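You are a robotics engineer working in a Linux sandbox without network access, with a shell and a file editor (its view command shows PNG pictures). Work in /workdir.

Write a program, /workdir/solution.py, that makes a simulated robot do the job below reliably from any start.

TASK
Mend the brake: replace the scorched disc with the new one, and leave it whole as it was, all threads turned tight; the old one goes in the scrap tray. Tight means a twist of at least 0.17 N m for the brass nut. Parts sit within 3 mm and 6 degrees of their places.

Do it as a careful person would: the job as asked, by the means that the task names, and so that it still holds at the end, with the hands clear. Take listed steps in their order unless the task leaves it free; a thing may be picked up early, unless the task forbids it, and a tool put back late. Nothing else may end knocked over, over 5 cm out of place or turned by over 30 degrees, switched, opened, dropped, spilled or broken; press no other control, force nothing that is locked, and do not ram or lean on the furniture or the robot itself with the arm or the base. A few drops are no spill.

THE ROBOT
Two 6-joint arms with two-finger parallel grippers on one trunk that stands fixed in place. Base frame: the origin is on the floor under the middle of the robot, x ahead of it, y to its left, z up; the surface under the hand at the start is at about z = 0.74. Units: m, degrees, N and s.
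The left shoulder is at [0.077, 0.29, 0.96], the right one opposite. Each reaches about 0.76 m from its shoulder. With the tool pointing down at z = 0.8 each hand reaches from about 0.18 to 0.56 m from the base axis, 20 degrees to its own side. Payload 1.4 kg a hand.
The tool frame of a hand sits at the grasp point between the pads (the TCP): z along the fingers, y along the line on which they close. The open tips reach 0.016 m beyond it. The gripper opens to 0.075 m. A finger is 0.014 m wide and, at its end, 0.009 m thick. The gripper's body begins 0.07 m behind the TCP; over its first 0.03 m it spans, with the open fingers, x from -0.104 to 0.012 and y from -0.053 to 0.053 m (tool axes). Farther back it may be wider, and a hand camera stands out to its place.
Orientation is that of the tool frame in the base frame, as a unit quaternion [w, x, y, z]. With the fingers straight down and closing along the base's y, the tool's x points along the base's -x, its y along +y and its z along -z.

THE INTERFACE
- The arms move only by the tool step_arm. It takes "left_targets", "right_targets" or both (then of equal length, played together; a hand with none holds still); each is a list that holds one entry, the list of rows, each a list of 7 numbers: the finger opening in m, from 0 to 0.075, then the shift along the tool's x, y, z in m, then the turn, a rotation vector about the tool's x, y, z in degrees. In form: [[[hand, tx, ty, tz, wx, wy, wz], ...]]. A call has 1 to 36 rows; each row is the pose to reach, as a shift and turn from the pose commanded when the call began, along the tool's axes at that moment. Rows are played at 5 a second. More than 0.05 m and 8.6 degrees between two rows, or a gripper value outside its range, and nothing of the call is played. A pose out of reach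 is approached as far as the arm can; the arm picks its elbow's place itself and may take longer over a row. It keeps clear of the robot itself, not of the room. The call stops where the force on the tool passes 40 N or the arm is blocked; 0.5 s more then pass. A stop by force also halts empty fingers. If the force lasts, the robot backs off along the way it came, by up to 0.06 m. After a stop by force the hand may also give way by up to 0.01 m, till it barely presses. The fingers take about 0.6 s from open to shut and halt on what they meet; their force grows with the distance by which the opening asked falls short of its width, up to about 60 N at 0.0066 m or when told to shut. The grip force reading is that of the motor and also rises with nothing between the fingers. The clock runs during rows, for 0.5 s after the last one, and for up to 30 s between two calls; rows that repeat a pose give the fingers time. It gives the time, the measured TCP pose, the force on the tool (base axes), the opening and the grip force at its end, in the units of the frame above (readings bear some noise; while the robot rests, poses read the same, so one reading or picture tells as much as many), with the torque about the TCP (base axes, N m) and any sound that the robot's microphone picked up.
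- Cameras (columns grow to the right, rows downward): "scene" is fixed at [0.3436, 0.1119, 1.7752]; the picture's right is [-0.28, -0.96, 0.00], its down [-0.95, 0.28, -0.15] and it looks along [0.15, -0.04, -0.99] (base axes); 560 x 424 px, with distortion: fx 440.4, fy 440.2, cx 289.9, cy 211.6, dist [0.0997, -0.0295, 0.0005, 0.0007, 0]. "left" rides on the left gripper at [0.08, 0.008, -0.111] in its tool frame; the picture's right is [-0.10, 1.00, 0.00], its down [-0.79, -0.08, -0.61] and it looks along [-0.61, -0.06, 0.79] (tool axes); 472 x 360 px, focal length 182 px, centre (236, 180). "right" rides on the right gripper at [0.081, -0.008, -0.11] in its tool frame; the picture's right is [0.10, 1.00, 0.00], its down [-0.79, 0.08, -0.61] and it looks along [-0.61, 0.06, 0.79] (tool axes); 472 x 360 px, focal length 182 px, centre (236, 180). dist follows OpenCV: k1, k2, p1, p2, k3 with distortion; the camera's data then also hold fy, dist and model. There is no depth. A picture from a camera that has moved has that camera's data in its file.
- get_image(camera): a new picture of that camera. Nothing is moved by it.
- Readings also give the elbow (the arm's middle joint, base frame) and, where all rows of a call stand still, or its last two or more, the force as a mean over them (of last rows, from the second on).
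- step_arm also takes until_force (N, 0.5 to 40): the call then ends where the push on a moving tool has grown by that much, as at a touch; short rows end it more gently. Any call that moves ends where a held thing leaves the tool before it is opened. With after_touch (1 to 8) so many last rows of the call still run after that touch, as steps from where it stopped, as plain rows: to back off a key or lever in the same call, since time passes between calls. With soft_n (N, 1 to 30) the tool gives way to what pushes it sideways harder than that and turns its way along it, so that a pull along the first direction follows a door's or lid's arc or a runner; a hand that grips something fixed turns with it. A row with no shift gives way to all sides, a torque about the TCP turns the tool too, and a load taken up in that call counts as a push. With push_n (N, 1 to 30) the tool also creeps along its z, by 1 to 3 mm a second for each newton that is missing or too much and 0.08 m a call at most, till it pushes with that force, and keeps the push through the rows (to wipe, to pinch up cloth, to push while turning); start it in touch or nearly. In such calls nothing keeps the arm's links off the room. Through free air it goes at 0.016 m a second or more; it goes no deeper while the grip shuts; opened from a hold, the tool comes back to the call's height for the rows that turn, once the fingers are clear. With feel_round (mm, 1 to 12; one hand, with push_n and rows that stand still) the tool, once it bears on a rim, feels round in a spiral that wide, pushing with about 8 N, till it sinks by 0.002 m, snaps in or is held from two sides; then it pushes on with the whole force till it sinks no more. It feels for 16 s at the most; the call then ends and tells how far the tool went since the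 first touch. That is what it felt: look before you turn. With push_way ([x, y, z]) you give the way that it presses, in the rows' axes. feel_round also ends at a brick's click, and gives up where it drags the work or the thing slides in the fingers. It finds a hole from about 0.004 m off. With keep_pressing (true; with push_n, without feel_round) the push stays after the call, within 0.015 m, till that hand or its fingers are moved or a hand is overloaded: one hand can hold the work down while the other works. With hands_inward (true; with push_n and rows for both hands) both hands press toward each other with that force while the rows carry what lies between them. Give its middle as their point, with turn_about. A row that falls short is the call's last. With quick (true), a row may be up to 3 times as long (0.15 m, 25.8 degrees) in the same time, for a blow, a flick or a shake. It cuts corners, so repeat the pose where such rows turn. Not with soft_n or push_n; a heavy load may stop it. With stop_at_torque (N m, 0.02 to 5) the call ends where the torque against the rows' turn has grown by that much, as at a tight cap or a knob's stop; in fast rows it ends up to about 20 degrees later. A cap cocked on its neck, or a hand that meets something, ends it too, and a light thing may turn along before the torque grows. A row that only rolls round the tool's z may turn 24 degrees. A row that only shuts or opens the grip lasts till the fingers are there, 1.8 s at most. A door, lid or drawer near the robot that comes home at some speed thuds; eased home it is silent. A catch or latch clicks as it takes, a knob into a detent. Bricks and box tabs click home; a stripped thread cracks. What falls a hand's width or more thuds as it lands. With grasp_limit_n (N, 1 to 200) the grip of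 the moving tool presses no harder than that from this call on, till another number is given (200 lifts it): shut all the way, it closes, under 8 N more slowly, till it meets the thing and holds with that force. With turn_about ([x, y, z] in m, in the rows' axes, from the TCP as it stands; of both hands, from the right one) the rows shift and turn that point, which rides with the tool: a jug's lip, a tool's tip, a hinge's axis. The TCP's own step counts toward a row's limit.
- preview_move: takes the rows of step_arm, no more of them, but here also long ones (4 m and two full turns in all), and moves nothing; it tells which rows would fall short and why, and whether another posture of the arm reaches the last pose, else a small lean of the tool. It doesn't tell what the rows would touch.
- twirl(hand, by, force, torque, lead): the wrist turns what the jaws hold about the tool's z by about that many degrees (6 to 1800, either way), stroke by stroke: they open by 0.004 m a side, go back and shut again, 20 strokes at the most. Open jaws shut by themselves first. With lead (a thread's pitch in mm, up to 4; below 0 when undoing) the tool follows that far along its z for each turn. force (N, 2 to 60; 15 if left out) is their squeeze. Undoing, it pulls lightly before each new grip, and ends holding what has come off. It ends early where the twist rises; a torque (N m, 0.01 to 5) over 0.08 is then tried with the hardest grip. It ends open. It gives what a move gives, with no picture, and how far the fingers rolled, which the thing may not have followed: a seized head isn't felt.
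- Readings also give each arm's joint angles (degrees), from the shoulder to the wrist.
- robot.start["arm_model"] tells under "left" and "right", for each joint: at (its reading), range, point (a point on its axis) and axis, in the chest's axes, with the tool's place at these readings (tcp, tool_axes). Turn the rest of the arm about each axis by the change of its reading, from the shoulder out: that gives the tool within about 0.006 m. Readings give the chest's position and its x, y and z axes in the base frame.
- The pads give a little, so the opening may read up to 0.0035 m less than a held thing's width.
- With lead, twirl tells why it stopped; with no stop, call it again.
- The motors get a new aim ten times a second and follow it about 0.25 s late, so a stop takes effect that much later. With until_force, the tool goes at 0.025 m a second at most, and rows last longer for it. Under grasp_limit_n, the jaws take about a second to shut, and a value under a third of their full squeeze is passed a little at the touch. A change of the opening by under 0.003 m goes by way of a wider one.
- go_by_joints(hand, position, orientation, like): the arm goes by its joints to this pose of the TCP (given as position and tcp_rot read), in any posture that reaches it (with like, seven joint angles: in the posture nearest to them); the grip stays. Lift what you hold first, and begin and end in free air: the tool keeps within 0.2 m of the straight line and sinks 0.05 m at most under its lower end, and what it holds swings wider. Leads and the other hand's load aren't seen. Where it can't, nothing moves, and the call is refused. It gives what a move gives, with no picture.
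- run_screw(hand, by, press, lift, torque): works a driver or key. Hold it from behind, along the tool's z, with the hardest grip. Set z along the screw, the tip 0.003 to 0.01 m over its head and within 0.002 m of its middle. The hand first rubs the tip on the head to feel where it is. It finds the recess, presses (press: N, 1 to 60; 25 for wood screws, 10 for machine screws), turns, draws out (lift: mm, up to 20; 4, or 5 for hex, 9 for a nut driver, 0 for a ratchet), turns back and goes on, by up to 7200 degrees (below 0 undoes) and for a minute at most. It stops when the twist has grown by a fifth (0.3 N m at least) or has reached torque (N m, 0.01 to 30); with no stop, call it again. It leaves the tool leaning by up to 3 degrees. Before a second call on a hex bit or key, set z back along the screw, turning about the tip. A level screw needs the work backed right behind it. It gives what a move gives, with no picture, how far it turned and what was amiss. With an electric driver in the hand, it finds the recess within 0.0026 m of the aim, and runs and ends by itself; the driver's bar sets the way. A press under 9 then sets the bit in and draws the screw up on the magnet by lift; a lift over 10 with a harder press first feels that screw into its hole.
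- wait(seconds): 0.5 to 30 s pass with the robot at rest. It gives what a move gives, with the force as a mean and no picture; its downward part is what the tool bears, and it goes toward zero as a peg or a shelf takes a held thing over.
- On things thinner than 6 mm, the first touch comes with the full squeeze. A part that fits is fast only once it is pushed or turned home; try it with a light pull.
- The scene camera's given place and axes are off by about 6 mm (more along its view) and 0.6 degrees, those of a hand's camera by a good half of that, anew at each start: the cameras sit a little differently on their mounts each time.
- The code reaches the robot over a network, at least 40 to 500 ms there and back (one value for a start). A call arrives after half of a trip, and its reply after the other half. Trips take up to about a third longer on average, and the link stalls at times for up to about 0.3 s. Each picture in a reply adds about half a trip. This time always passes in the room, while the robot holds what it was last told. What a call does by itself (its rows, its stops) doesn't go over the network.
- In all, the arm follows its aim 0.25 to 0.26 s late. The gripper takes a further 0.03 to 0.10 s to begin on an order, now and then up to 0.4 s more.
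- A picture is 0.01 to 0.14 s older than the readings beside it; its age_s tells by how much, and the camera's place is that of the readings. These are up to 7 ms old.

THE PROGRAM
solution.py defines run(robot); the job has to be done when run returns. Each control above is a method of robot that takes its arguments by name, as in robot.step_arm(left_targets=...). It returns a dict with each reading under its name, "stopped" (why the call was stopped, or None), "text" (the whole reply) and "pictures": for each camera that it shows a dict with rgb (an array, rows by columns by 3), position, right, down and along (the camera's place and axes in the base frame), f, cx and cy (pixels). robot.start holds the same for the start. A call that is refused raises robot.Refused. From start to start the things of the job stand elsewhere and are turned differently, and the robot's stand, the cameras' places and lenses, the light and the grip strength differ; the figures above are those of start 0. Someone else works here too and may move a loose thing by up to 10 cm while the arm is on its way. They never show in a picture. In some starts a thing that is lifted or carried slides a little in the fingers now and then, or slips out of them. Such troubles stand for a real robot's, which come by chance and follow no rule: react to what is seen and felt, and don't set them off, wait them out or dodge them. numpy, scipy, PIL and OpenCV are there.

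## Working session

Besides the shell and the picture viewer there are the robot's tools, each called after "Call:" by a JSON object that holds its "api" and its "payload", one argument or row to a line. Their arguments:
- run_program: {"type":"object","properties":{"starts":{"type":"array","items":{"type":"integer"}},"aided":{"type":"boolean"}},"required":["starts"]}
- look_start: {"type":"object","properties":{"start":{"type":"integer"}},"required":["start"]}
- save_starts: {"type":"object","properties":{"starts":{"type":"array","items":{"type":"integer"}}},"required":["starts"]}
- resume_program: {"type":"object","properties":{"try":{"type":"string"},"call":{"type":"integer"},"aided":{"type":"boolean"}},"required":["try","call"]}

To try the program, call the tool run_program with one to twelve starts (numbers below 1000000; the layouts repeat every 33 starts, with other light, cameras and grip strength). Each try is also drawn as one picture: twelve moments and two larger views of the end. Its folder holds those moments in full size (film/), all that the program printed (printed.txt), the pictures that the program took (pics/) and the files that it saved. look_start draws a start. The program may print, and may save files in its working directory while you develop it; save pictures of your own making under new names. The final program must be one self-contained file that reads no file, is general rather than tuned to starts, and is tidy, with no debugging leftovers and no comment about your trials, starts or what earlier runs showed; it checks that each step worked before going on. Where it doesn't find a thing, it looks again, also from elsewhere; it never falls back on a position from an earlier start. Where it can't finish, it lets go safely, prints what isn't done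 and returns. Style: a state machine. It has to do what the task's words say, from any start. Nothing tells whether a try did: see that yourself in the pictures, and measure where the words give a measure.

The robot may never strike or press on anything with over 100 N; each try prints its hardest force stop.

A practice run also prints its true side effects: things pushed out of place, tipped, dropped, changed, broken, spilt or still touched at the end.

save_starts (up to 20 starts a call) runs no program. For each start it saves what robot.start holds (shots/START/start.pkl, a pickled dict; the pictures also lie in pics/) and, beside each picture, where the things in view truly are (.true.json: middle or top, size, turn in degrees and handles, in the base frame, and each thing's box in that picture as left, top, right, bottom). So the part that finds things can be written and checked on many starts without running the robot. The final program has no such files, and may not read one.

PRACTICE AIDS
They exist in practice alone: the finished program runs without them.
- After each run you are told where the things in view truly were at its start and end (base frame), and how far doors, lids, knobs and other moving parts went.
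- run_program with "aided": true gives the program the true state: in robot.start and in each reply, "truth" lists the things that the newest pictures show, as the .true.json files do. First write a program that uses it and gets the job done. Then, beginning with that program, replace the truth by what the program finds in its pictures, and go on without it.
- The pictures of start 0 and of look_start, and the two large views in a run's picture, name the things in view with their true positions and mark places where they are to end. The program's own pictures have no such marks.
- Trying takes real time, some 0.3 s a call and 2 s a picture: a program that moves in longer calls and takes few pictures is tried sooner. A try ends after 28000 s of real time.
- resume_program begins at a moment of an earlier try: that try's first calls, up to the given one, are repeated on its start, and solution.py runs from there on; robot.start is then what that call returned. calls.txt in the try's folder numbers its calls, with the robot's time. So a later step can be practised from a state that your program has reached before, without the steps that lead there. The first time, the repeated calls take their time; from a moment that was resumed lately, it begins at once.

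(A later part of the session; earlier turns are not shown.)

```bash
cd /workdir; wc -l src/*.py; cat src/a_*.py src/b_*.py src/c_*.py
```

```text
   95 src/a_head.py
  249 src/b_vision.py
  251 src/c_arm.py
   88 src/d_parts.py
  149 src/e_bench.py
  275 src/f_hand.py
  146 src/g_nuts.py
  184 src/h_job.py
 1437 total
"""Mend the joint brake: swap the scorched disc for the new one and close the brake again.

The hand cameras are the measuring tools. Things are spotted by their colour and measured by fitting
their outlines; the same outlines calibrate the arms. A state machine picks each step from where the
parts are, so a step that goes wrong is cleared up and then taken again.
"""
import itertools
import re
from collections import Counter
from dataclasses import dataclass

import cv2
import numpy as np
from scipy.optimize import least_squares
from scipy.spatial.transform import Rotation

UP = np.array([0.0, 0.0, 1.0])
TABLE = 0.74


class Trouble(Exception):
    """A step that could not be brought to its end."""


def turn(vector):
    """Rotation matrix of a rotation vector in degrees."""
    return Rotation.from_rotvec(np.asarray(vector, float), degrees=True).as_matrix()


def turn_of(matrix):
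    """Rotation vector, in degrees, of a rotation matrix."""
    return Rotation.from_matrix(matrix).as_rotvec(degrees=True)


def heading(degrees):
    return np.array([np.cos(np.radians(degrees)), np.sin(np.radians(degrees)), 0.0])


def bearing(vector):
    return float(np.degrees(np.arctan2(vector[1], vector[0])))


def wrap(degrees, period=360.0):
    return (degrees + period / 2) % period - period / 2


def norm(vector):
    return float(np.linalg.norm(vector))


def apart(a, b):
    """The distance between two points, seen from above."""
    return norm(a[:2] - b[:2])


def at_height(point, z):
    return np.array([point[0], point[1], z])


class Pose:
    """A place p and axes r (as columns)."""

    def __init__(self, p=(0, 0, 0), r=np.eye(3)):
        self.p, self.r = np.array(p, float), np.array(r, float)

    def __matmul__(self, other):
        return Pose(self.p + self.r @ other.p, self.r @ other.r)

    def inverse(self):
        return Pose(-self.r.T @ self.p, self.r.T)

    def apply(self, points):
        return np.asarray(points) @ self.r.T + self.p

    def shifted(self, shift):
        return Pose(self.p + shift, self.r)

    def nudged(self, step, pivot=None):
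        """Turned by step[3:] (degrees) about the pivot, then shifted by step[:3]."""
        pivot, r = self.p if pivot is None else pivot, turn(step[3:])
        return Pose(pivot + r @ (self.p - pivot) + step[:3], r @ self.r)

    def step_to(self, other):
        return np.r_[other.p - self.p, turn_of(other.r @ self.r.T)]

    def yaw(self):
        return bearing(self.r[:, 1]) - 90

    def tilt(self):
        return float(np.degrees(np.arccos(np.clip(self.r[2, 2], -1, 1))))


def standing(point, yaw=0.0, tilt=0.0):
    """The pose of a thing at the point; its top leans back against its yaw by the tilt."""
    return Pose(point, turn(UP * yaw) @ turn([0, -tilt, 0]))


# ---------------------------------------------------------------- seeing

FINGER = np.array([[7, 15.9, -35], [7, 11.7, -25], [7, 7.4, -15], [7, 5.7, -8], [7, 4.3, 0], [7, 2.9, 8],
                   [7, 1.5, 14.3], [7, 0, 14.3], [-5, 0, 14.3], [-12, 0, 7], [-20, 0, -3.2],
                   [-35, 0, -27.3], [-50, 0, -48.2]]) / 1000
OPPONENTS = np.float32([[30, 60, 10], [90, -120, 30], [35, 75, -110]])
CELL = 0.002
GRID = np.stack(np.broadcast_arrays(np.arange(0.18, 0.82, CELL)[:, None], np.arange(-0.46, 0.56, CELL), 0.0), -1)


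def picture_pose(picture):
    return Pose(picture["position"], turn(turn_of(np.array([picture[k] for k in ("right", "down", "along")]).T)))


class Shape:
    """The edges and the upright solid cylinders (x, y, radius, foot, top) of a thing.

    An edge is a point, its tangent, and the side from which it shows (zero if from all).
    The contrast tells how much light, red and yellow count in finding the edges in a picture.
    """

    contrast = (1.0, 1.5, 1.5)

    def __init__(self, points=np.zeros((0, 3)), tangents=np.zeros((0, 3)), sides=0, solids=(), walls=()):
        self.points, self.tangents, self.sides = points, tangents, sides + 0 * points
        self.solids, self.walls = list(solids), list(walls)

    def __add__(self, other):
        return Shape(np.vstack([self.points, other.points]), np.vstack([self.tangents, other.tangents]),
                     np.vstack([self.sides, other.sides]), self.solids + other.solids, self.walls + other.walls)

    def shifted(self, shift):
        step = np.array([shift[0], shift[1], 0, shift[2], shift[2]])
        return Shape(self.points + shift, self.tangents, self.sides, [s + step for s in self.solids],
                     [w + step for w in self.walls])

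    def hides(self, points, eye):
        """Which of the points lie behind this thing's solids."""
        ray, hidden = eye - points, np.zeros(len(points), bool)
        a, rise = (ray[:, :2] ** 2).sum(1) + 1e-12, np.where(np.abs(ray[:, 2]) < 1e-9, 1e-9, ray[:, 2])
        for x, y, radius, foot, top in self.solids:
            out = points[:, :2] - [x, y]
            b = (out * ray[:, :2]).sum(1)
            k = b * b - a * ((out * out).sum(1) - (radius - 3e-4) ** 2)
            root = np.sqrt(np.maximum(k, 0))
            u, v = (foot + 2e-4 - points[:, 2]) / rise, (top - 2e-4 - points[:, 2]) / rise
            enter = np.maximum(np.maximum((-b - root) / a, np.minimum(u, v)), 0)
            leave = np.minimum(np.minimum((-b + root) / a, np.maximum(u, v)), 1)
            hidden |= (k > 0) & (leave > enter)
        return hidden

    def outline(self, eye):
        """The edges seen from the eye, with the walls' silhouettes."""
        showing = ((eye - self.points) * self.sides).sum(1) >= 0
        points, tangents = [self.points[showing]], [self.tangents[showing]]
        for x, y, radius, foot, top in self.walls:
            out, heights = eye - [x, y, eye[2]], np.arange(foot + 0.001, top, 0.0018)[:, None] * UP
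            half = np.degrees(np.arccos(min(radius / max(norm(out), 1e-6), 1)))
            for way in (-1, 1):
                points.append([x, y, 0] + radius * heading(bearing(out) + way * half) + heights)
                tangents.append(UP + 0 * heights)
        points, tangents = np.vstack(points), np.vstack(tangents)
        seen = ~self.hides(points, eye)
        return points[seen], tangents[seen]


def ring(radius, z, gap=0.002):
    angles = np.linspace(0, 2 * np.pi, max(12, int(2 * np.pi * radius / gap)), endpoint=False)
    c, s = np.cos(angles), np.sin(angles)
    return Shape(np.c_[radius * c, radius * s, 0 * c + z], np.c_[-s, c, 0 * c])


def solid(radius, foot, top, wall=False):
    cylinder = np.array([0, 0, radius, foot, top])
    return Shape(solids=[cylinder], walls=[cylinder] if wall else [])


def polyline(corners, gap=0.002):
    shape = Shape()
    for a, b in zip(corners[:-1], corners[1:]):
        count = max(2, int(norm(b - a) / gap))
        shape += Shape(a + (np.arange(count)[:, None] + 0.5) / count * (b - a),
                       np.tile((b - a) / norm(b - a), (count, 1)))
    return shape


def finger_outlines(opening):
    finger = FINGER + [0, opening / 2, 0]
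    return finger, finger * [1, -1, 1]


def share_within(plan, known, inner, outer):
    """For each cell of a plan, the share of the known cells in a ring round it that are set."""
    steps = np.arange(-int(outer / CELL), int(outer / CELL) + 1) * CELL
    distance = np.hypot(steps[:, None], steps)
    kernel = np.float32((distance >= inner) & (distance <= outer))
    total, count = (cv2.filter2D(layer, -1, kernel / kernel.sum()) for layer in (plan * known, known))
    return total / np.maximum(count, 0.45)


class View:
    """A hand camera's picture, with the camera's pose and a gain that evens out dull and crisp cameras."""

    def __init__(self, picture, pose, gain=1.0):
        self.pose, self.focal, self.gain = pose, picture["f"], gain
        self.centre = np.array([picture["cx"], picture["cy"]]) - 0.5
        rgb = picture["rgb"].astype(np.float32) / 255
        self.lab = cv2.cvtColor(rgb, cv2.COLOR_RGB2Lab)
        self.light = cv2.GaussianBlur(rgb ** 2.2 @ OPPONENTS.T, (0, 0), 0.6)
        self.covered = np.zeros(self.lab.shape[:2], np.uint8)

    def project(self, points, camera=None):
        camera = self.pose if camera is None else camera
        local = (points - camera.p) @ camera.r
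        return local[..., :2] / np.maximum(local[..., 2:], 1e-3) * self.focal + self.centre

    def slid(self, point, lift, over=0.0):
        """The point, lifted so that what is that far over it stays on its line of sight."""
        ray = point + UP * over - self.pose.p
        return point + ray * lift / ray[2]

    def cover(self, pixels, margin):
        """Leave out the polygon with these corners."""
        corners = [np.round(pixels).astype(np.int32)]
        cv2.fillPoly(self.covered, corners, 1)
        cv2.polylines(self.covered, corners, True, 1, 2 * margin)

    def cover_gripper(self, mount, opening):
        """Leave out the pixels that the hand's own fingers and body fill."""
        for finger in finger_outlines(opening):
            root = finger[0] + np.array([0, np.sign(finger[0, 1]) * 0.012, -0.02])
            self.cover(self.project(np.vstack([root, finger, [0.007, finger[-1, 1], -0.07]]), mount), 2)
        self.covered[int(self.project(np.array([0.007, 0, -0.056]), mount)[1]) - 2:] = 1

    def cover_thing(self, shape, pose):
        self.cover(cv2.convexHull(np.float32(self.project(pose.apply(shape.points))))[:, 0], 2)

    def paints(self):
        """Masks of the colours on the bench, judged against the blue table and the grey gripper."""
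        lab = cv2.GaussianBlur(self.lab, (0, 0), 1.0)
        light, tint = lab[..., 0], lab[..., 1:] / (lab[..., :1] + 16)
        lit = tint[(light > 30) & (self.covered == 0)]
        table = np.median(lit[lit[:, 1] <= np.percentile(lit[:, 1], 25)], 0)
        contrast = np.clip(norm(table - np.median(tint[-85:-15, 195:275], (0, 1))), 0.055, 0.11)
        red, yellow = np.moveaxis((tint - table) / contrast, -1, 0)
        blue = (np.hypot(red, yellow) < 0.65) & (light > 20)
        busy = np.sqrt((np.square(np.gradient(lab, axis=(0, 1)))).sum((0, 3))) / (light + 16)
        plain = blue & (busy < 0.011 + 2 * np.median(busy[blue]))
        return {"blue": blue, "table": plain, "any": ~plain,
                "yellow": (yellow > 2.6) & (red > -0.15 * yellow) & (red < 0.5 * yellow) & (light > 22),
                "green": (yellow > 1.8) & (red < -0.2 * yellow),
                "red": (red > 2.8) & (red > 0.7 * yellow)}

    def from_above(self, z, *masks):
        """The masks laid out on the grid at the height z, and last the cells that this view shows."""
        pixels = np.float32(self.project(GRID + UP * z))
        near = np.linalg.norm(GRID + UP * z - self.pose.p, axis=2) < 3.2 * (self.pose.p[2] - z)
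        return [cv2.remap(np.float32(mask), pixels, None, cv2.INTER_LINEAR) * near
                for mask in (*masks, self.covered == 0)]

    def spots(self, paint, radius, height):
        """Places, best first, where a patch of that paint and size stands with bare table round it."""
        paints, blur = self.paints(), 0.006 + 0.6 * height
        patch, table, known = self.from_above(TABLE + height / 2, paints[paint], paints["table"])
        score = (share_within(patch, known, 0, radius)
                 * share_within(table, known, radius + blur, radius + blur + 0.014))
        places = []
        while score.max() > 0.33 and len(places) < 5:
            distance = np.linalg.norm(GRID - GRID.reshape(-1, 3)[score.argmax()], axis=2)
            peak = (distance < radius + blur) & (score > 0.9 * score.max())
            places.append(at_height(GRID[peak].mean(0), TABLE))
            score[distance < 1.5 * radius + blur] = 0
        return places

    def shows(self, pixels):
        height, width = self.covered.shape
        u, v = np.round(pixels[..., 0]).astype(int), np.round(pixels[..., 1]).astype(int)
        inside = (u > 2) & (u < width - 3) & (v > 2) & (v < height - 3)
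        return inside & (self.covered[v.clip(0, height - 1), u.clip(0, width - 1)] == 0)

    def edges(self, pixels, normals, reach, contrast):
        """For each pixel, the offset along its normal of the likeliest edge, and that edge's steepness.

        Edges are found in linear light, where the lens's blur doesn't shift them toward their dark side.
        """
        along, across = np.arange(-reach - 0.75, reach + 0.76, 0.25), normals[:, ::-1] * [-1, 1]
        profile = 0
        for side in (-0.8, 0, 0.8):
            grid = (pixels[:, None] + along[:, None] * normals[:, None] + side * across[:, None]).astype(np.float32)
            profile = profile + cv2.remap(self.light, grid, None, cv2.INTER_CUBIC, borderMode=cv2.BORDER_REPLICATE)
        slope, along = np.linalg.norm((profile[:, 4:] - profile[:, :-4]) * contrast, axis=2) / 3, along[2:-2]
        a, b, c = slope[:, :-2], slope[:, 1:-1], slope[:, 2:]
        steep = b * self.gain / 2.2 * np.maximum(profile[:, 3:-3, 0] / 300, 0.01) ** (1 / 2.2 - 1)
        score = ((b >= c) & (b > a)) * steep / (steep + 4) * np.exp(-0.5 * (along[1:-1] / (0.8 * reach)) ** 2)
        best = np.arange(len(pixels)), score.argmax(1)
        a, b, c = a[best], b[best], c[best]
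        offset = along[1:-1][best[1]] + 0.25 * np.clip(0.5 * (a - c) / np.minimum(a - 2 * b + c, -1e-6), -1, 1)
        return offset, (score[best] > 0) * steep[best]

    def visible(self, shape, camera):
        """A shape's edge points in sight, with their pixels and normals."""
        points, tangents = shape.outline(camera.p)
        pixels = self.project(points, camera)
        keep = self.shows(pixels)
        points, pixels = points[keep], pixels[keep]
        way = self.project(points + 1e-4 * tangents[keep], camera) - pixels
        return points, pixels, way[:, ::-1] * [1, -1] / (np.linalg.norm(way, axis=1)[:, None] + 1e-12)

    def fit(self, shape, guess, spread, pivot, reaches=(6, 5, 4, 3, 2, 1.5, 1.5)):
        """Fit a shape's pose to the edges; spread is the guess's doubt (mm, then degrees about the pivot).

        Returns the share of its outline that lies on edges, and the pose.
        """
        spread, x, pose = np.array(spread) * [0.001, 0.001, 0.001, 1, 1, 1], np.zeros(6), guess
        tiny = np.r_[1e-5, 1e-5, 1e-5, 0.01, 0.01, 0.01]
        for reach in reaches:
            points, pixels, normals = self.visible(shape, pose.inverse() @ self.pose)
            if len(points) < max(12, 0.15 * len(shape.points)):
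                return 0.0, pose
            offset, steepness = self.edges(pixels, normals, reach, shape.contrast)
            strength = steepness ** 2 / (steepness ** 2 + 16)
            moved = [self.project(guess.nudged(x + step, pivot).apply(points)) for step in np.diag(tiny)]
            slopes = np.stack([((m - pixels) * normals).sum(1) for m in moved], 1) * (spread / tiny)
            step = np.zeros(6)
            for scale in (0.6, 0.35, 0.2, 0.2, 0.2):
                miss = offset - slopes @ step
                weight = strength / (1 + (miss / (scale * reach)) ** 2) / max(0.8, 0.5 * reach) ** 2
                step = np.linalg.solve(slopes.T @ (slopes * weight[:, None]) + np.eye(6),
                                       slopes.T @ (weight * offset) - x / spread)
            x = x + step * spread
            pose = guess.nudged(x, pivot)
        return float(np.mean(strength * np.exp(-0.5 * ((offset - slopes @ step) / 0.5) ** 2))), pose

    def best_fit(self, shape, guesses, spread, lift):
        """The best of the fits from these guesses, each pivoting that far above its foot."""
        return max((self.fit(shape, guess, spread, guess.p + UP * lift) for guess in guesses),
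                   key=lambda fit: fit[0], default=(0.0, None))


def fit_camera(picture, mount, opening):
    """The camera's true pose on the hand and its gain, from the fingers' outline in its picture."""
    view, fingers = View(picture, mount), finger_outlines(opening)
    hand = view.fit(polyline(fingers[0]) + polyline(fingers[1]), Pose(), [2.5] * 3 + [0.25] * 3, mount.p,
                    (9, 8, 6, 5, 4, 3, 2, 1.5))[1]
    mount = hand.inverse() @ mount
    _, pixels, normals = view.visible(polyline(fingers[0][:8]) + polyline(fingers[1][:8]), mount)
    return mount, 22 / np.clip(np.median(view.edges(pixels, normals, 2, (1, 0, 0))[1]), 11, 27)


# ---------------------------------------------------------------- the arms

FINGERTIP = np.array([0.0, 0.0, 0.016])


def pinch(point, yaw, pitch):
    """The tool pose with the fingers on both sides of the point and their lowest corners level with it.

    They close level and across the yaw, and point down, leaning toward the yaw by the pitch.
    """
    axes, slope = standing(point, yaw, pitch).r @ np.diag([-1.0, 1.0, -1.0]), abs(np.sin(np.radians(pitch)))
    along = min(0.007, 0.0029 / max(slope, 1e-6))
    return Pose(point + UP * along * slope - axes @ (FINGERTIP + [np.sign(pitch) * (0.007 - along), 0, 0]), axes)


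class Link:
    """The robot and its newest readings."""

    def __init__(self, robot):
        self.robot, self.readings, self.text = robot, robot.start, ""

    def call(self, name, **arguments):
        reply = getattr(self.robot, name)(**arguments)
        if "left_position" in reply:
            self.readings, self.text = reply, reply["text"].lower()
        return reply


class Arm:
    """One arm: its kinematics, its calibration, and moves that make up for the joints' friction."""

    JOINTS = [0, 1, 3, 4, 5, 6]
    SCATTER = np.array([0.15, 0.3, 0.5, 0.4, 0.2, 0.2])
    STIFFNESS = np.array([80.0, 80.0, 80.0, 10.0, 10.0, 10.0])
    SLOWNESS = np.array([0, 0, 0, 0.9, 0.9, 0.9])
    PLAY = np.array([0.14, 0.0, 0.0, 0.0, 0.0, 0.0])

    def __init__(self, link, side):
        start, model = link.robot.start, link.robot.start["arm_model"][side]
        chest = Pose(start["chest position"], np.array(start["chest axes"]).T)
        self.link, self.side = link, side
        self.zero = np.array(model["at"])[self.JOINTS]
        self.limits = np.array(model["range"])[self.JOINTS]
        self.points = chest.apply(np.array(model["point"])[self.JOINTS])
        self.axes = np.array(model["axis"])[self.JOINTS] @ chest.r.T
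        self.axes /= np.linalg.norm(self.axes, axis=1)[:, None]
        self.home = chest @ Pose(model["tcp"], turn(turn_of(np.array(model["tool_axes"]).T)))
        self.offsets, self.sag, self.calibrated = np.zeros(6), 0.0, False
        self.play, self.slack = self.PLAY.copy(), np.zeros(6)
        self.opening = 0.075
        self.q = self.read()
        self.command, self.doubt = self.q.copy(), np.full(6, 0.2 ** 2)
        picture = start["pictures"][side]
        mount = self.chain(self.q).inverse() @ picture_pose(picture)
        self.mount, self.gain = fit_camera(picture, mount, self.width())

    def chain(self, q, jacobian=False):
        """The tool's pose at joint angles q, as the motors would read it."""
        r, t, axes, points = np.eye(3), np.zeros(3), [], []
        for axis, point, step in zip(self.axes, self.points, turn(self.axes * (q - self.zero)[:, None])):
            axes.append(r @ axis)
            points.append(r @ point + t)
            t, r = t + r @ (point - step @ point), r @ step
        pose = Pose(t, r) @ self.home
        if not jacobian:
            return pose
        return pose, np.vstack([np.radians(np.cross(axes, pose.p - points)).T, np.transpose(axes)])

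    def reading(self, name):
        return np.array(self.link.readings[f"{self.side}_{name}"])

    def width(self):
        return float(self.reading("opening"))

    def read(self):
        """Joint angles, sharpened by the finer reading of the tool's place."""
        q = self.reading("joint angles")[self.JOINTS]
        pose, jacobian = self.chain(q, True)
        j, miss = jacobian[:3], self.reading("position") - pose.p
        return q + j.T @ np.linalg.solve(j @ j.T + np.eye(3) * 2.5e-5, miss)

    def tool(self):
        """Where the tool truly is."""
        return self.chain(self.q + self.offsets - self.slack * self.play).shifted(-UP * self.sag)

    def azimuth(self, point):
        return bearing(point - self.points[0])

    def radius(self, point):
        return apart(point, self.points[0])

    def look(self):
        picture = self.link.call("get_image", camera=self.side)["pictures"][self.side]
        view = View(picture, self.tool() @ self.mount, self.gain)
        view.cover_gripper(self.mount, self.width())
        return view

    def solve(self, goal, seed):
        """Joint angles that bring the tool truly to the goal, or None."""
        q, goal = seed + self.offsets, goal.shifted(UP * self.sag)
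        scale = np.array([1, 1, 1, 0.003, 0.003, 0.003])
        for _ in range(40):
            pose, jacobian = self.chain(q, True)
            miss, jacobian = pose.step_to(goal) * scale, jacobian * scale[:, None]
            if norm(miss) < 2e-5:
                q = q - self.offsets
                inside = np.all(q > self.limits[:, 0] + 1) and np.all(q < self.limits[:, 1] - 1)
                return q if inside else None
            step = np.linalg.solve(jacobian.T @ jacobian + 1e-9 * np.eye(6), jacobian.T @ miss)
            q += step / max(1.0, np.abs(step).max() / 15)
            q[2] = max(q[2], 20.0)
        return None

    def reaches(self, goal, elbow=50.0):
        """Whether the goal can be had with a bent elbow and room to spare in every joint."""
        q = self.solve(goal, np.array([self.azimuth(goal.p) * self.axes[0][2], 40.0, 70.0, 50.0, 90.0, 0.0]))
        return q is not None and q[2] > elbow and bool(np.all(np.abs(q - self.limits.mean(1))
                                                              < np.ptp(self.limits, axis=1) / 2 - 6))

    def path(self, poses):
        """Joint angles for a run of true poses; those on the way are drawn in if they lie out of reach."""
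        run = [self.q]
        for pose in poses:
            backs = [0] if pose is poses[-1] else np.arange(0, 0.04, 0.005)
            tries = (self.solve(pose.shifted(-back * heading(self.azimuth(pose.p))), run[-1]) for back in backs)
            run.append(next((q for q in tries if q is not None), None))
            if run[-1] is None:
                raise Trouble(f"the {self.side} arm does not reach {np.round(pose.p, 3)}")
        return run[1:]

    @staticmethod
    def friction(q):
        """By how many degrees each joint trails its aim; the shoulder's friction grows with its load."""
        return np.array([0.32, 0.76 + 0.95 * abs(np.sin(np.radians(q[1]))), 0.78, 0.66, 0.62, 0.55])

    def lead(self, run, force=None):
        """Commands for a run of joint angles: each joint is led by its friction, its play and the force wanted."""
        link, slack, commands = self.q - self.slack * self.play, self.slack.copy(), []
        lag = np.clip(self.command - self.q, -self.friction(self.q), self.friction(self.q))
        for goal in run:
            way = np.where(np.abs(goal - link) > 0.04, np.sign(goal - link), 0.0)
            link = np.where(way != 0, goal, link)
            slack = np.where(way != 0, way, slack)
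            lag = np.where(way != 0, way * self.friction(goal), lag)
            commands.append(link + slack * self.play + lag + self.strain(goal, force))
        return list(commands + np.diff(np.array(run + run[-1:]), axis=0) * self.SLOWNESS)

    def strain(self, q, force):
        """How far the joints' aims must lie beyond q for the tool to push with that force."""
        if force is None:
            return 0.0
        return np.degrees(np.degrees(self.chain(q, True)[1][:3]).T @ force / self.STIFFNESS)

    def send(self, commands, opening, free=True, **options):
        """Play joint commands as rows; returns why the arm was stopped, or None."""
        limit, steps = np.array([0.047, 8.2]) * (2.5 if options.get("quick") else 1), []
        for before, command in zip([self.command] + commands, commands):
            step = self.chain(before).step_to(self.chain(command))
            parts = int(np.ceil(max(norm(step[:3]) / limit[0], norm(step[3:]) / limit[1], 1e-6)))
            steps += [before + (command - before) * k / parts for k in range(1, parts + 1)]
        self.opening, stopped = opening, None
        while steps and not stopped:
            part, steps = steps[:36], steps[36:]
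            origin = self.chain(self.command).inverse()
            rows = [[float(v) for v in (opening, *row.p, *turn_of(row.r))]
                    for row in (origin @ self.chain(command) for command in part)]
            stopped = self.link.call("step_arm", **{self.side + "_targets": [rows]}, **options)["stopped"]
            short = re.search(r"out of reach.*?row (\d+)", self.link.text)
            self.track(part[:int(short[1])] if short else part, free and not (steps or stopped or short))
            if stopped or short:
                lag = 0.0 if stopped else np.clip(self.command - self.q, -self.friction(self.q), self.friction(self.q))
                self.command, self.doubt, stopped = self.q + lag, self.doubt + 1.0, stopped or "out of reach"
        return stopped

    def track(self, commands, free):
        """Keep account of the joints' aims, which a stop leaves in doubt, and of the side where their play lies."""
        expected, travel = self.q, np.zeros(6)
        for command in commands:
            step = np.clip(expected, command - self.friction(command), command + self.friction(command)) - expected
            self.slack = np.clip(self.slack + step / np.maximum(self.play, 0.05), -1, 1)
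            travel = np.where(step * travel < 0, 0, travel) + step
            expected = expected + step
        self.q, self.command, self.doubt = self.read(), commands[-1], self.doubt + 0.015 ** 2
        if free:
            miss = (self.q - expected) * (np.abs(travel) > 0.8)
            gain = (miss != 0) * self.doubt / (self.doubt + self.SCATTER ** 2)
            surprise = np.maximum(np.abs((1 - gain) * miss) - 3 * self.SCATTER, 0)
            self.command, self.doubt = self.command + gain * miss, (1 - gain) * self.doubt + (0.2 * surprise) ** 2

    def facing(self, pose):
        """The yaw of a tool pose, counted so that the wrist never has to pass its stop."""
        return self.azimuth(pose.p) + wrap(pose.yaw() - self.azimuth(pose.p))

    def line(self, start, goal, pace):
        """Poses on the straight way to the goal."""
        swing = UP * (self.facing(goal) - self.facing(start))
        lean = turn_of(turn(-swing) @ goal.r @ start.r.T)
        count = int(np.ceil(max(norm(goal.p - start.p) / pace, np.hypot(norm(swing), norm(lean)) / 7.0, 1e-6)))
        return [Pose(start.p + share * (goal.p - start.p), turn(share * swing) @ turn(share * lean) @ start.r)
                for share in np.arange(1, count + 1) / count]

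    def follow(self, poses, opening=None, settle=3, force=None, **options):
        """Go along the poses, one to a row; a new opening is made first. Returns whether a twist stopped it."""
        commands = self.lead(self.path(poses), force)
        first = [] if opening in (None, self.opening) else [self.command]
        options.setdefault("free", force is None)
        stopped = self.send(first + commands + commands[-1:] * settle, opening if first else self.opening, **options)
        if stopped and not ("stop_at_torque" in options and "torque" in stopped):
            raise Trouble(f"the {self.side} arm was stopped: {stopped}")
        return bool(stopped)

    def move(self, *goals, pace=0.025, **options):
        """Go through the goals on straight lines."""
        poses = [self.tool()]
        for goal in goals:
            poses += self.line(poses[-1], goal, pace)
        return self.follow(poses[1:], **options)

    def trim(self, goal, tolerance, tries=3):
        """Correct small errors in free air; returns what is left, as a share of the tolerance (2 mm in height)."""
        for left in range(tries, -1, -1):
            error = max(apart(self.tool().p, goal.p) / tolerance, abs(self.tool().p[2] - goal.p[2]) / 0.002)
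            if error < 1 or not left:
                return error
            self.move(goal, settle=2)

    def grip(self, opening, force=None):
        """Open or shut the fingers where they are; returns their width."""
        self.send([self.command], opening, free=False, **({} if force is None else {"grasp_limit_n": force}))
        return self.width()

    def calibrate(self, sightings, thing):
        """Fit the joints' offsets to sightings (joints, slack, tool pose in its frame) of one standing thing.

        Returns that thing's pose and the sightings' mean miss in standard deviations.
        """
        spread = np.r_[0.3, 1.5, 1.5, 5, 4, 5, 0.03, 0.06, 1, 1, 100]
        noise = np.r_[0.0008, 0.0008, 0.0008, 0.25, 0.25, 0.25]
        prior = np.r_[np.zeros(7), self.PLAY[0], thing.p[:2], thing.yaw()]

        def misses(x):
            thing = standing([x[8], x[9], TABLE + x[6]], x[10])
            return np.concatenate([self.chain(q + x[:6] - slack * np.r_[x[7], self.PLAY[1:]]).step_to(thing @ tool)
                                   / noise for q, slack, tool in sightings])

        x = least_squares(lambda x: np.r_[misses(x), (x - prior) / spread], prior, x_scale=spread,
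                          loss="soft_l1", f_scale=2).x
        self.offsets, self.sag, self.play[0] = x[:6], x[6], np.clip(x[7], 0.05, 0.3)
        return standing([x[8], x[9], TABLE], x[10]), float(np.abs(misses(x)).mean())
```

```bash
cd /workdir; cat src/d_*.py src/e_*.py
```

```text
# ---------------------------------------------------------------- the things (heights from each one's underside)

STUDS = [0.039 * heading(120 * k) for k in range(3)]
BOSS_TOP, THREAD_LENGTH, THREAD_PITCH, TRAY_FLOOR, LYING_TILT = 0.057, 0.006, 0.001, 0.004, 71.0


def hexagon(flats, z):
    return polyline([flats / np.sqrt(3) * heading(30 + 60 * k) + UP * z for k in range(7)], 0.0015)


def tray_edge(half, z, outside, label=0.0):
    """A square with round corners that shows from outside (1) or inside (-1), less the part that a label takes."""
    points = [0.043 * np.sqrt(2) * heading(45 + 90 * k) + (half - 0.043) * heading(90 * k + angle) + UP * z
              for k in range(4) for angle in (0, 30, 60, 90)]
    edge = polyline(points + points[:1])
    keep = np.abs(edge.points[:, :2]).min(1) >= label
    return Shape(edge.points[keep], edge.tangents[keep], outside * np.cross(edge.tangents[keep], UP))


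def at_studs(shape):
    return sum((shape.shifted(stud) for stud in STUDS), Shape())


BODY = (solid(0.048, 0, 0.024, True) + solid(0.047, 0.024, 0.03) + ring(0.048, 0, 0.004) + ring(0.047, 0.03, 0.003)
        + at_studs(solid(0.005, 0.03, 0.039, True) + solid(0.003, 0.039, 0.053, True) + ring(0.005, 0.03)
                   + ring(0.003, 0.053)))
PLATE = (solid(0.047, 0, 0.006) + solid(0.02, 0.006, 0.018) + ring(0.047, 0.006, 0.003) + ring(0.047, 0, 0.004)
         + ring(0.02, 0.018, 0.003) + at_studs(ring(0.0029, 0.006)))
NUT = (solid(0.012, 0.014, 0.0258, True) + solid(0.007, 0, 0.014, True) + ring(0.01188, 0.02588, 0.0015)
       + ring(0.0033, 0.026) + ring(0.00688, 0.00012, 0.0015))
COLLAR = solid(0.013, 0.0002, 0.0098, True) + ring(0.01278, 0.00978, 0.0015) + ring(0.01278, 0.00022, 0.0015)
DISC = solid(0.028, 0, 0.009) + ring(0.0279, 0.0089) + ring(0.0279, 0.0001) + hexagon(0.0166, 0.009)
TRAY = solid(0.03, 0, 0.027) + tray_edge(0.0545, 0.0275, -1) + tray_edge(0.054, 0.005, 1, 0.032)
TRAY.contrast = (0.0, 0.0, 1.0)


@dataclass(eq=False)
class Thing:
    """Something on the bench. Symmetry is the turn after which it looks the same, or 0 if it is round."""

    name: str
    shape: Shape
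    paint: str
    radius: float
    height: float
    symmetry: int
    pose: Pose = None
    lying: bool = False
    astray: bool = False

    def resting(self, point=None, turned=0.0):
        """Its pose set straight: a guess for the next fit."""
        point = self.pose.p if point is None else point
        return standing(point, turned + (self.pose.yaw() if self.pose else 0), LYING_TILT * self.lying)

    def turns(self):
        return range(-self.symmetry // 2, self.symmetry // 2, 15) if self.symmetry else [0]


@dataclass(eq=False)
class Part(Thing):
    """A part of the brake, gripped across its width with the fingertips at the height grip_at.

    Its seat is in the brake's frame; it meets its guide at the height entry over that, and sits at rise.
    While it is in a hand, gripped is its pose there as it was taken, and held its pose there as last seen.
    """

    width: float = 0.0
    grip_at: float = 0.0
    squeeze: float = 0.0
    seat: np.ndarray = None
    entry: float = 0.0
    fitted: bool = True
    rise: float = 0.0
    tight: bool = True
    gripped: Pose = None
    held: Pose = None

    @property
    def opening(self):
        return min(self.width + 0.02, 0.071)

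    def tool_for(self, point, yaw):
        """The tool pose, facing that yaw, that has this part standing at the point as it is held."""
        tool = self.held.inverse()
        return standing(point, yaw - tool.yaw()) @ tool


class Bench:
    """What is known of the things on the bench, and the looking that keeps it true."""

    GOOD, FAIR = 0.43, 0.33

    def __init__(self):
        def disc(name, paint, fitted):
            return Part(name, DISC, paint, 0.028, 0.009, 60, width=0.056, grip_at=0.0017, squeeze=40,
                        seat=UP * 0.03, entry=0.009, fitted=fitted)

        self.brake = Thing("brake", BODY, "any", 0.048, 0.071, 120)
        self.tray = Thing("scrap tray", TRAY, "yellow", 0.06, 0.028, 90)
        self.old_disc, self.new_disc = disc("scorched disc", "any", True), disc("new disc", "green", False)
        self.collar = Part("collar", COLLAR, "red", 0.013, 0.01, 0, width=0.026, grip_at=0.0025, squeeze=50,
                           seat=UP * 0.039, entry=0.01)
        self.plate = Part("end plate", PLATE, "any", 0.047, 0.018, 120, width=0.04, grip_at=0.008, squeeze=55,
                          seat=UP * 0.039, entry=0.014)
        self.nuts = [Part("nut", NUT, "yellow", 0.012, 0.026, 0, width=0.024, grip_at=0.0135, squeeze=35,
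                          seat=stud + UP * 0.045, entry=0.008) for stud in STUDS[::-1]]
        self.parts = [self.old_disc, self.new_disc, self.collar, self.plate, *self.nuts]
        self.things = [self.brake, self.tray, *self.parts]
        self.brake.astray = self.tray.astray = self.new_disc.astray = True
        self.bare = np.zeros(GRID.shape[:2], bool)

    def shape(self, thing):
        if thing is not self.brake:
            return thing.shape
        return sum((part.shape.shifted(part.seat + UP * part.rise) for part in self.parts if part.fitted), BODY)

    def top(self, thing):
        return max(solid[4] for solid in self.shape(thing).solids)

    def seat(self, part, rise=0.0):
        return self.brake.pose.apply(part.seat + UP * rise)

    def place(self, part):
        return self.seat(part, part.rise) if part.fitted else part.pose.p

    def others(self, thing):
        """The other things known to stand on the table."""
        loose = [part for part in self.parts if not (part.fitted or part.held)]
        return [other for other in (self.brake, self.tray, *loose) if not other.astray and other is not thing]

    def scrapped(self):
        disc = self.old_disc
        return not (disc.fitted or disc.held or disc.astray) and apart(disc.pose.p, self.tray.pose.p) < 0.04

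    def spots(self, view, thing):
        """Places in the view where the thing may stand, apart from those that other things take."""
        return [spot for spot in view.spots(thing.paint, 0.85 * thing.radius, 0.8 * self.top(thing))
                if all(apart(spot, other.pose.p) > 0.8 * other.radius + 0.4 * thing.radius
                       for other in self.others(thing))]

    def see(self, view, thing, doubt=4.0):
        """Measure a thing near its last place, or else wherever the view shows it; False if it doesn't."""
        shape, spread = self.shape(thing), [doubt, doubt, 1.2, 0.5, 0.5, 0.75 * doubt if thing.symmetry else 0.01]
        last, top = thing.pose.p, self.top(thing)
        if abs(last[2] - TABLE) < 0.004:
            last = at_height(last, (last[2] + TABLE) / 2)
        turns = [0] if thing is self.brake else thing.turns()
        quality, pose = view.best_fit(shape, [thing.resting(last, turned) for turned in turns], spread, top)
        if quality < self.GOOD:
            places = [last] + [at_height(spot, last[2]) for spot in self.spots(view, thing)
                               if apart(spot, last) < 0.15][:2]
            guesses = [thing.resting(place, turned) for place in places for turned in thing.turns()]
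            rough = view.best_fit(shape, guesses, [10, 10, 1.2, 0.5, 0.5, 8 if thing.symmetry else 0.01], top)[1]
            second = view.best_fit(shape, [standing(at_height(rough.p, last[2]), rough.yaw(),
                                                    LYING_TILT * thing.lying)], spread, top)
            if second[0] > quality + 0.04:
                quality, pose = second
        if quality > self.FAIR:
            thing.pose = pose
        return quality > self.FAIR

    def discover(self, views, thing):
        """Look for a thing anywhere on the table, and take its place from the view that shows it best."""
        best, shape = self.GOOD, self.shape(thing)
        for view in views:
            for spot in self.spots(view, thing):
                quality, pose = self.rough_fit(view, thing, spot)
                quality *= min(1.0, 0.3 + view.shows(view.project(pose.apply(shape.points))).mean())
                if quality > best:
                    best, thing.astray = quality, False
                    thing.pose = standing(view.slid(pose.p, TABLE - pose.p[2], self.top(thing) / 2), pose.yaw())
        return best > self.GOOD

    def rough_fit(self, view, thing, spot):
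        """Fit a thing that stands somewhere near the spot, with little trust in the camera's pose."""
        shape, top, spread = self.shape(thing), self.top(thing), [8, 8, 8, 2.5, 2.5, 8 if thing.symmetry else 0.01]
        ahead = 0.15 * thing.radius * heading(bearing(spot - view.pose.p))
        guesses = [standing(view.slid(spot + way * ahead, lift, top / 2), turned)
                   for way, lift in ((-1, 0), (0, -0.012), (1, 0)) for turned in thing.turns()]
        quality, pose = view.best_fit(shape, guesses, spread, top)
        if quality > 0.15:
            guesses = [standing(view.slid(pose.p, TABLE + lift - pose.p[2], top / 2), pose.yaw())
                       for lift in (-0.02, -0.01, 0, 0.01)]
            pose = view.best_fit(shape, [pose] + guesses, spread, top)[1]
        return view.best_fit(shape, [pose], spread, top)

    def sits(self, view, part, rises):
        """How well the view shows a part over its seat at one of these heights, that height, and its tilt."""
        slack = (0.4, 0.01) if part in self.nuts else (1.0, 2.5)
        guesses = [self.brake.pose @ Pose(part.seat + UP * rise) for rise in rises]
        quality, pose = view.best_fit(part.shape, guesses, [slack[0], slack[0], 2, slack[1], slack[1], 0.01], 0)
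        pose = self.brake.pose.inverse() @ pose
        return quality, pose.p[2] - part.seat[2], pose.tilt()

    def note_bare_table(self, view, near=None):
        """Enter the view, all of it or just round a point, in the map of bare table; shadows don't spoil that."""
        paints = view.paints()
        table, blue, known = view.from_above(TABLE, paints["table"], paints["blue"])
        if near is not None:
            known *= np.linalg.norm(GRID - at_height(near, 0), axis=2) < 0.07
        self.bare = np.where(known > 0.99, (table > 0.5) | self.bare & (blue > 0.5), self.bare)

    def room(self, part):
        """For each cell, how much room there is to spare for setting the part down there."""
        bare = cv2.medianBlur(np.uint8(self.bare), 5)
        room = cv2.distanceTransform(np.pad(bare, 1), cv2.DIST_L2, 5)[1:-1, 1:-1] * CELL - 0.012
        for other in self.others(part):
            clearance = other.radius + (0.03 if other is self.brake else 0.014)
            room = np.minimum(room, np.linalg.norm(GRID - at_height(other.pose.p, 0), axis=2) - clearance)
        return room - part.radius

    def free_spot(self, part, near, arms):
        """The bare place nearest to the given one that these arms reach with ease."""
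        room = self.room(part)
        cost = np.linalg.norm(GRID - at_height(near, 0), axis=2) + 10.0 * (room < 0) + 4 * np.maximum(0.018 - room, 0)
        for arm in arms:
            radius = np.linalg.norm(GRID - at_height(arm.points[0], 0), axis=2)
            cost += 10.0 * ((radius < 0.29) | (radius > 0.555)) + np.maximum(radius - 0.5, 0)
        if cost.min() > 0.4:
            raise Trouble(f"there is no free place for the {part.name}")
        return at_height(GRID.reshape(-1, 3)[cost.argmin()], TABLE)

    def hand_is_clear(self, arm, tool, part):
        """Whether the open hand, with its camera, touches nothing else when it stands round the part."""
        corners = np.array(list(itertools.product((-1, 1), repeat=3)))
        bulk = tool.apply(np.vstack([arm.mount.p + [0.005, 0, -0.008] + 0.014 * corners,
                                     [[x, y, -0.07] for x in (-0.104, -0.046, 0.012) for y in (-0.053, 0, 0.053)]]))
        points = np.vstack([bulk, tool.apply(np.vstack(finger_outlines(part.opening)))])
        for other in self.others(part):
            under = apart(tool.apply(FINGERTIP), other.pose.p) < other.radius
            inside = np.linalg.norm(points[:, :2] - other.pose.p[:2], axis=1) < 1.1 * other.radius + 0.004
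            if not under and np.any(points[inside, 2] < TABLE + self.top(other) + 0.005):
                return False
        return bulk[:, 2].min() > TABLE + 0.006
```

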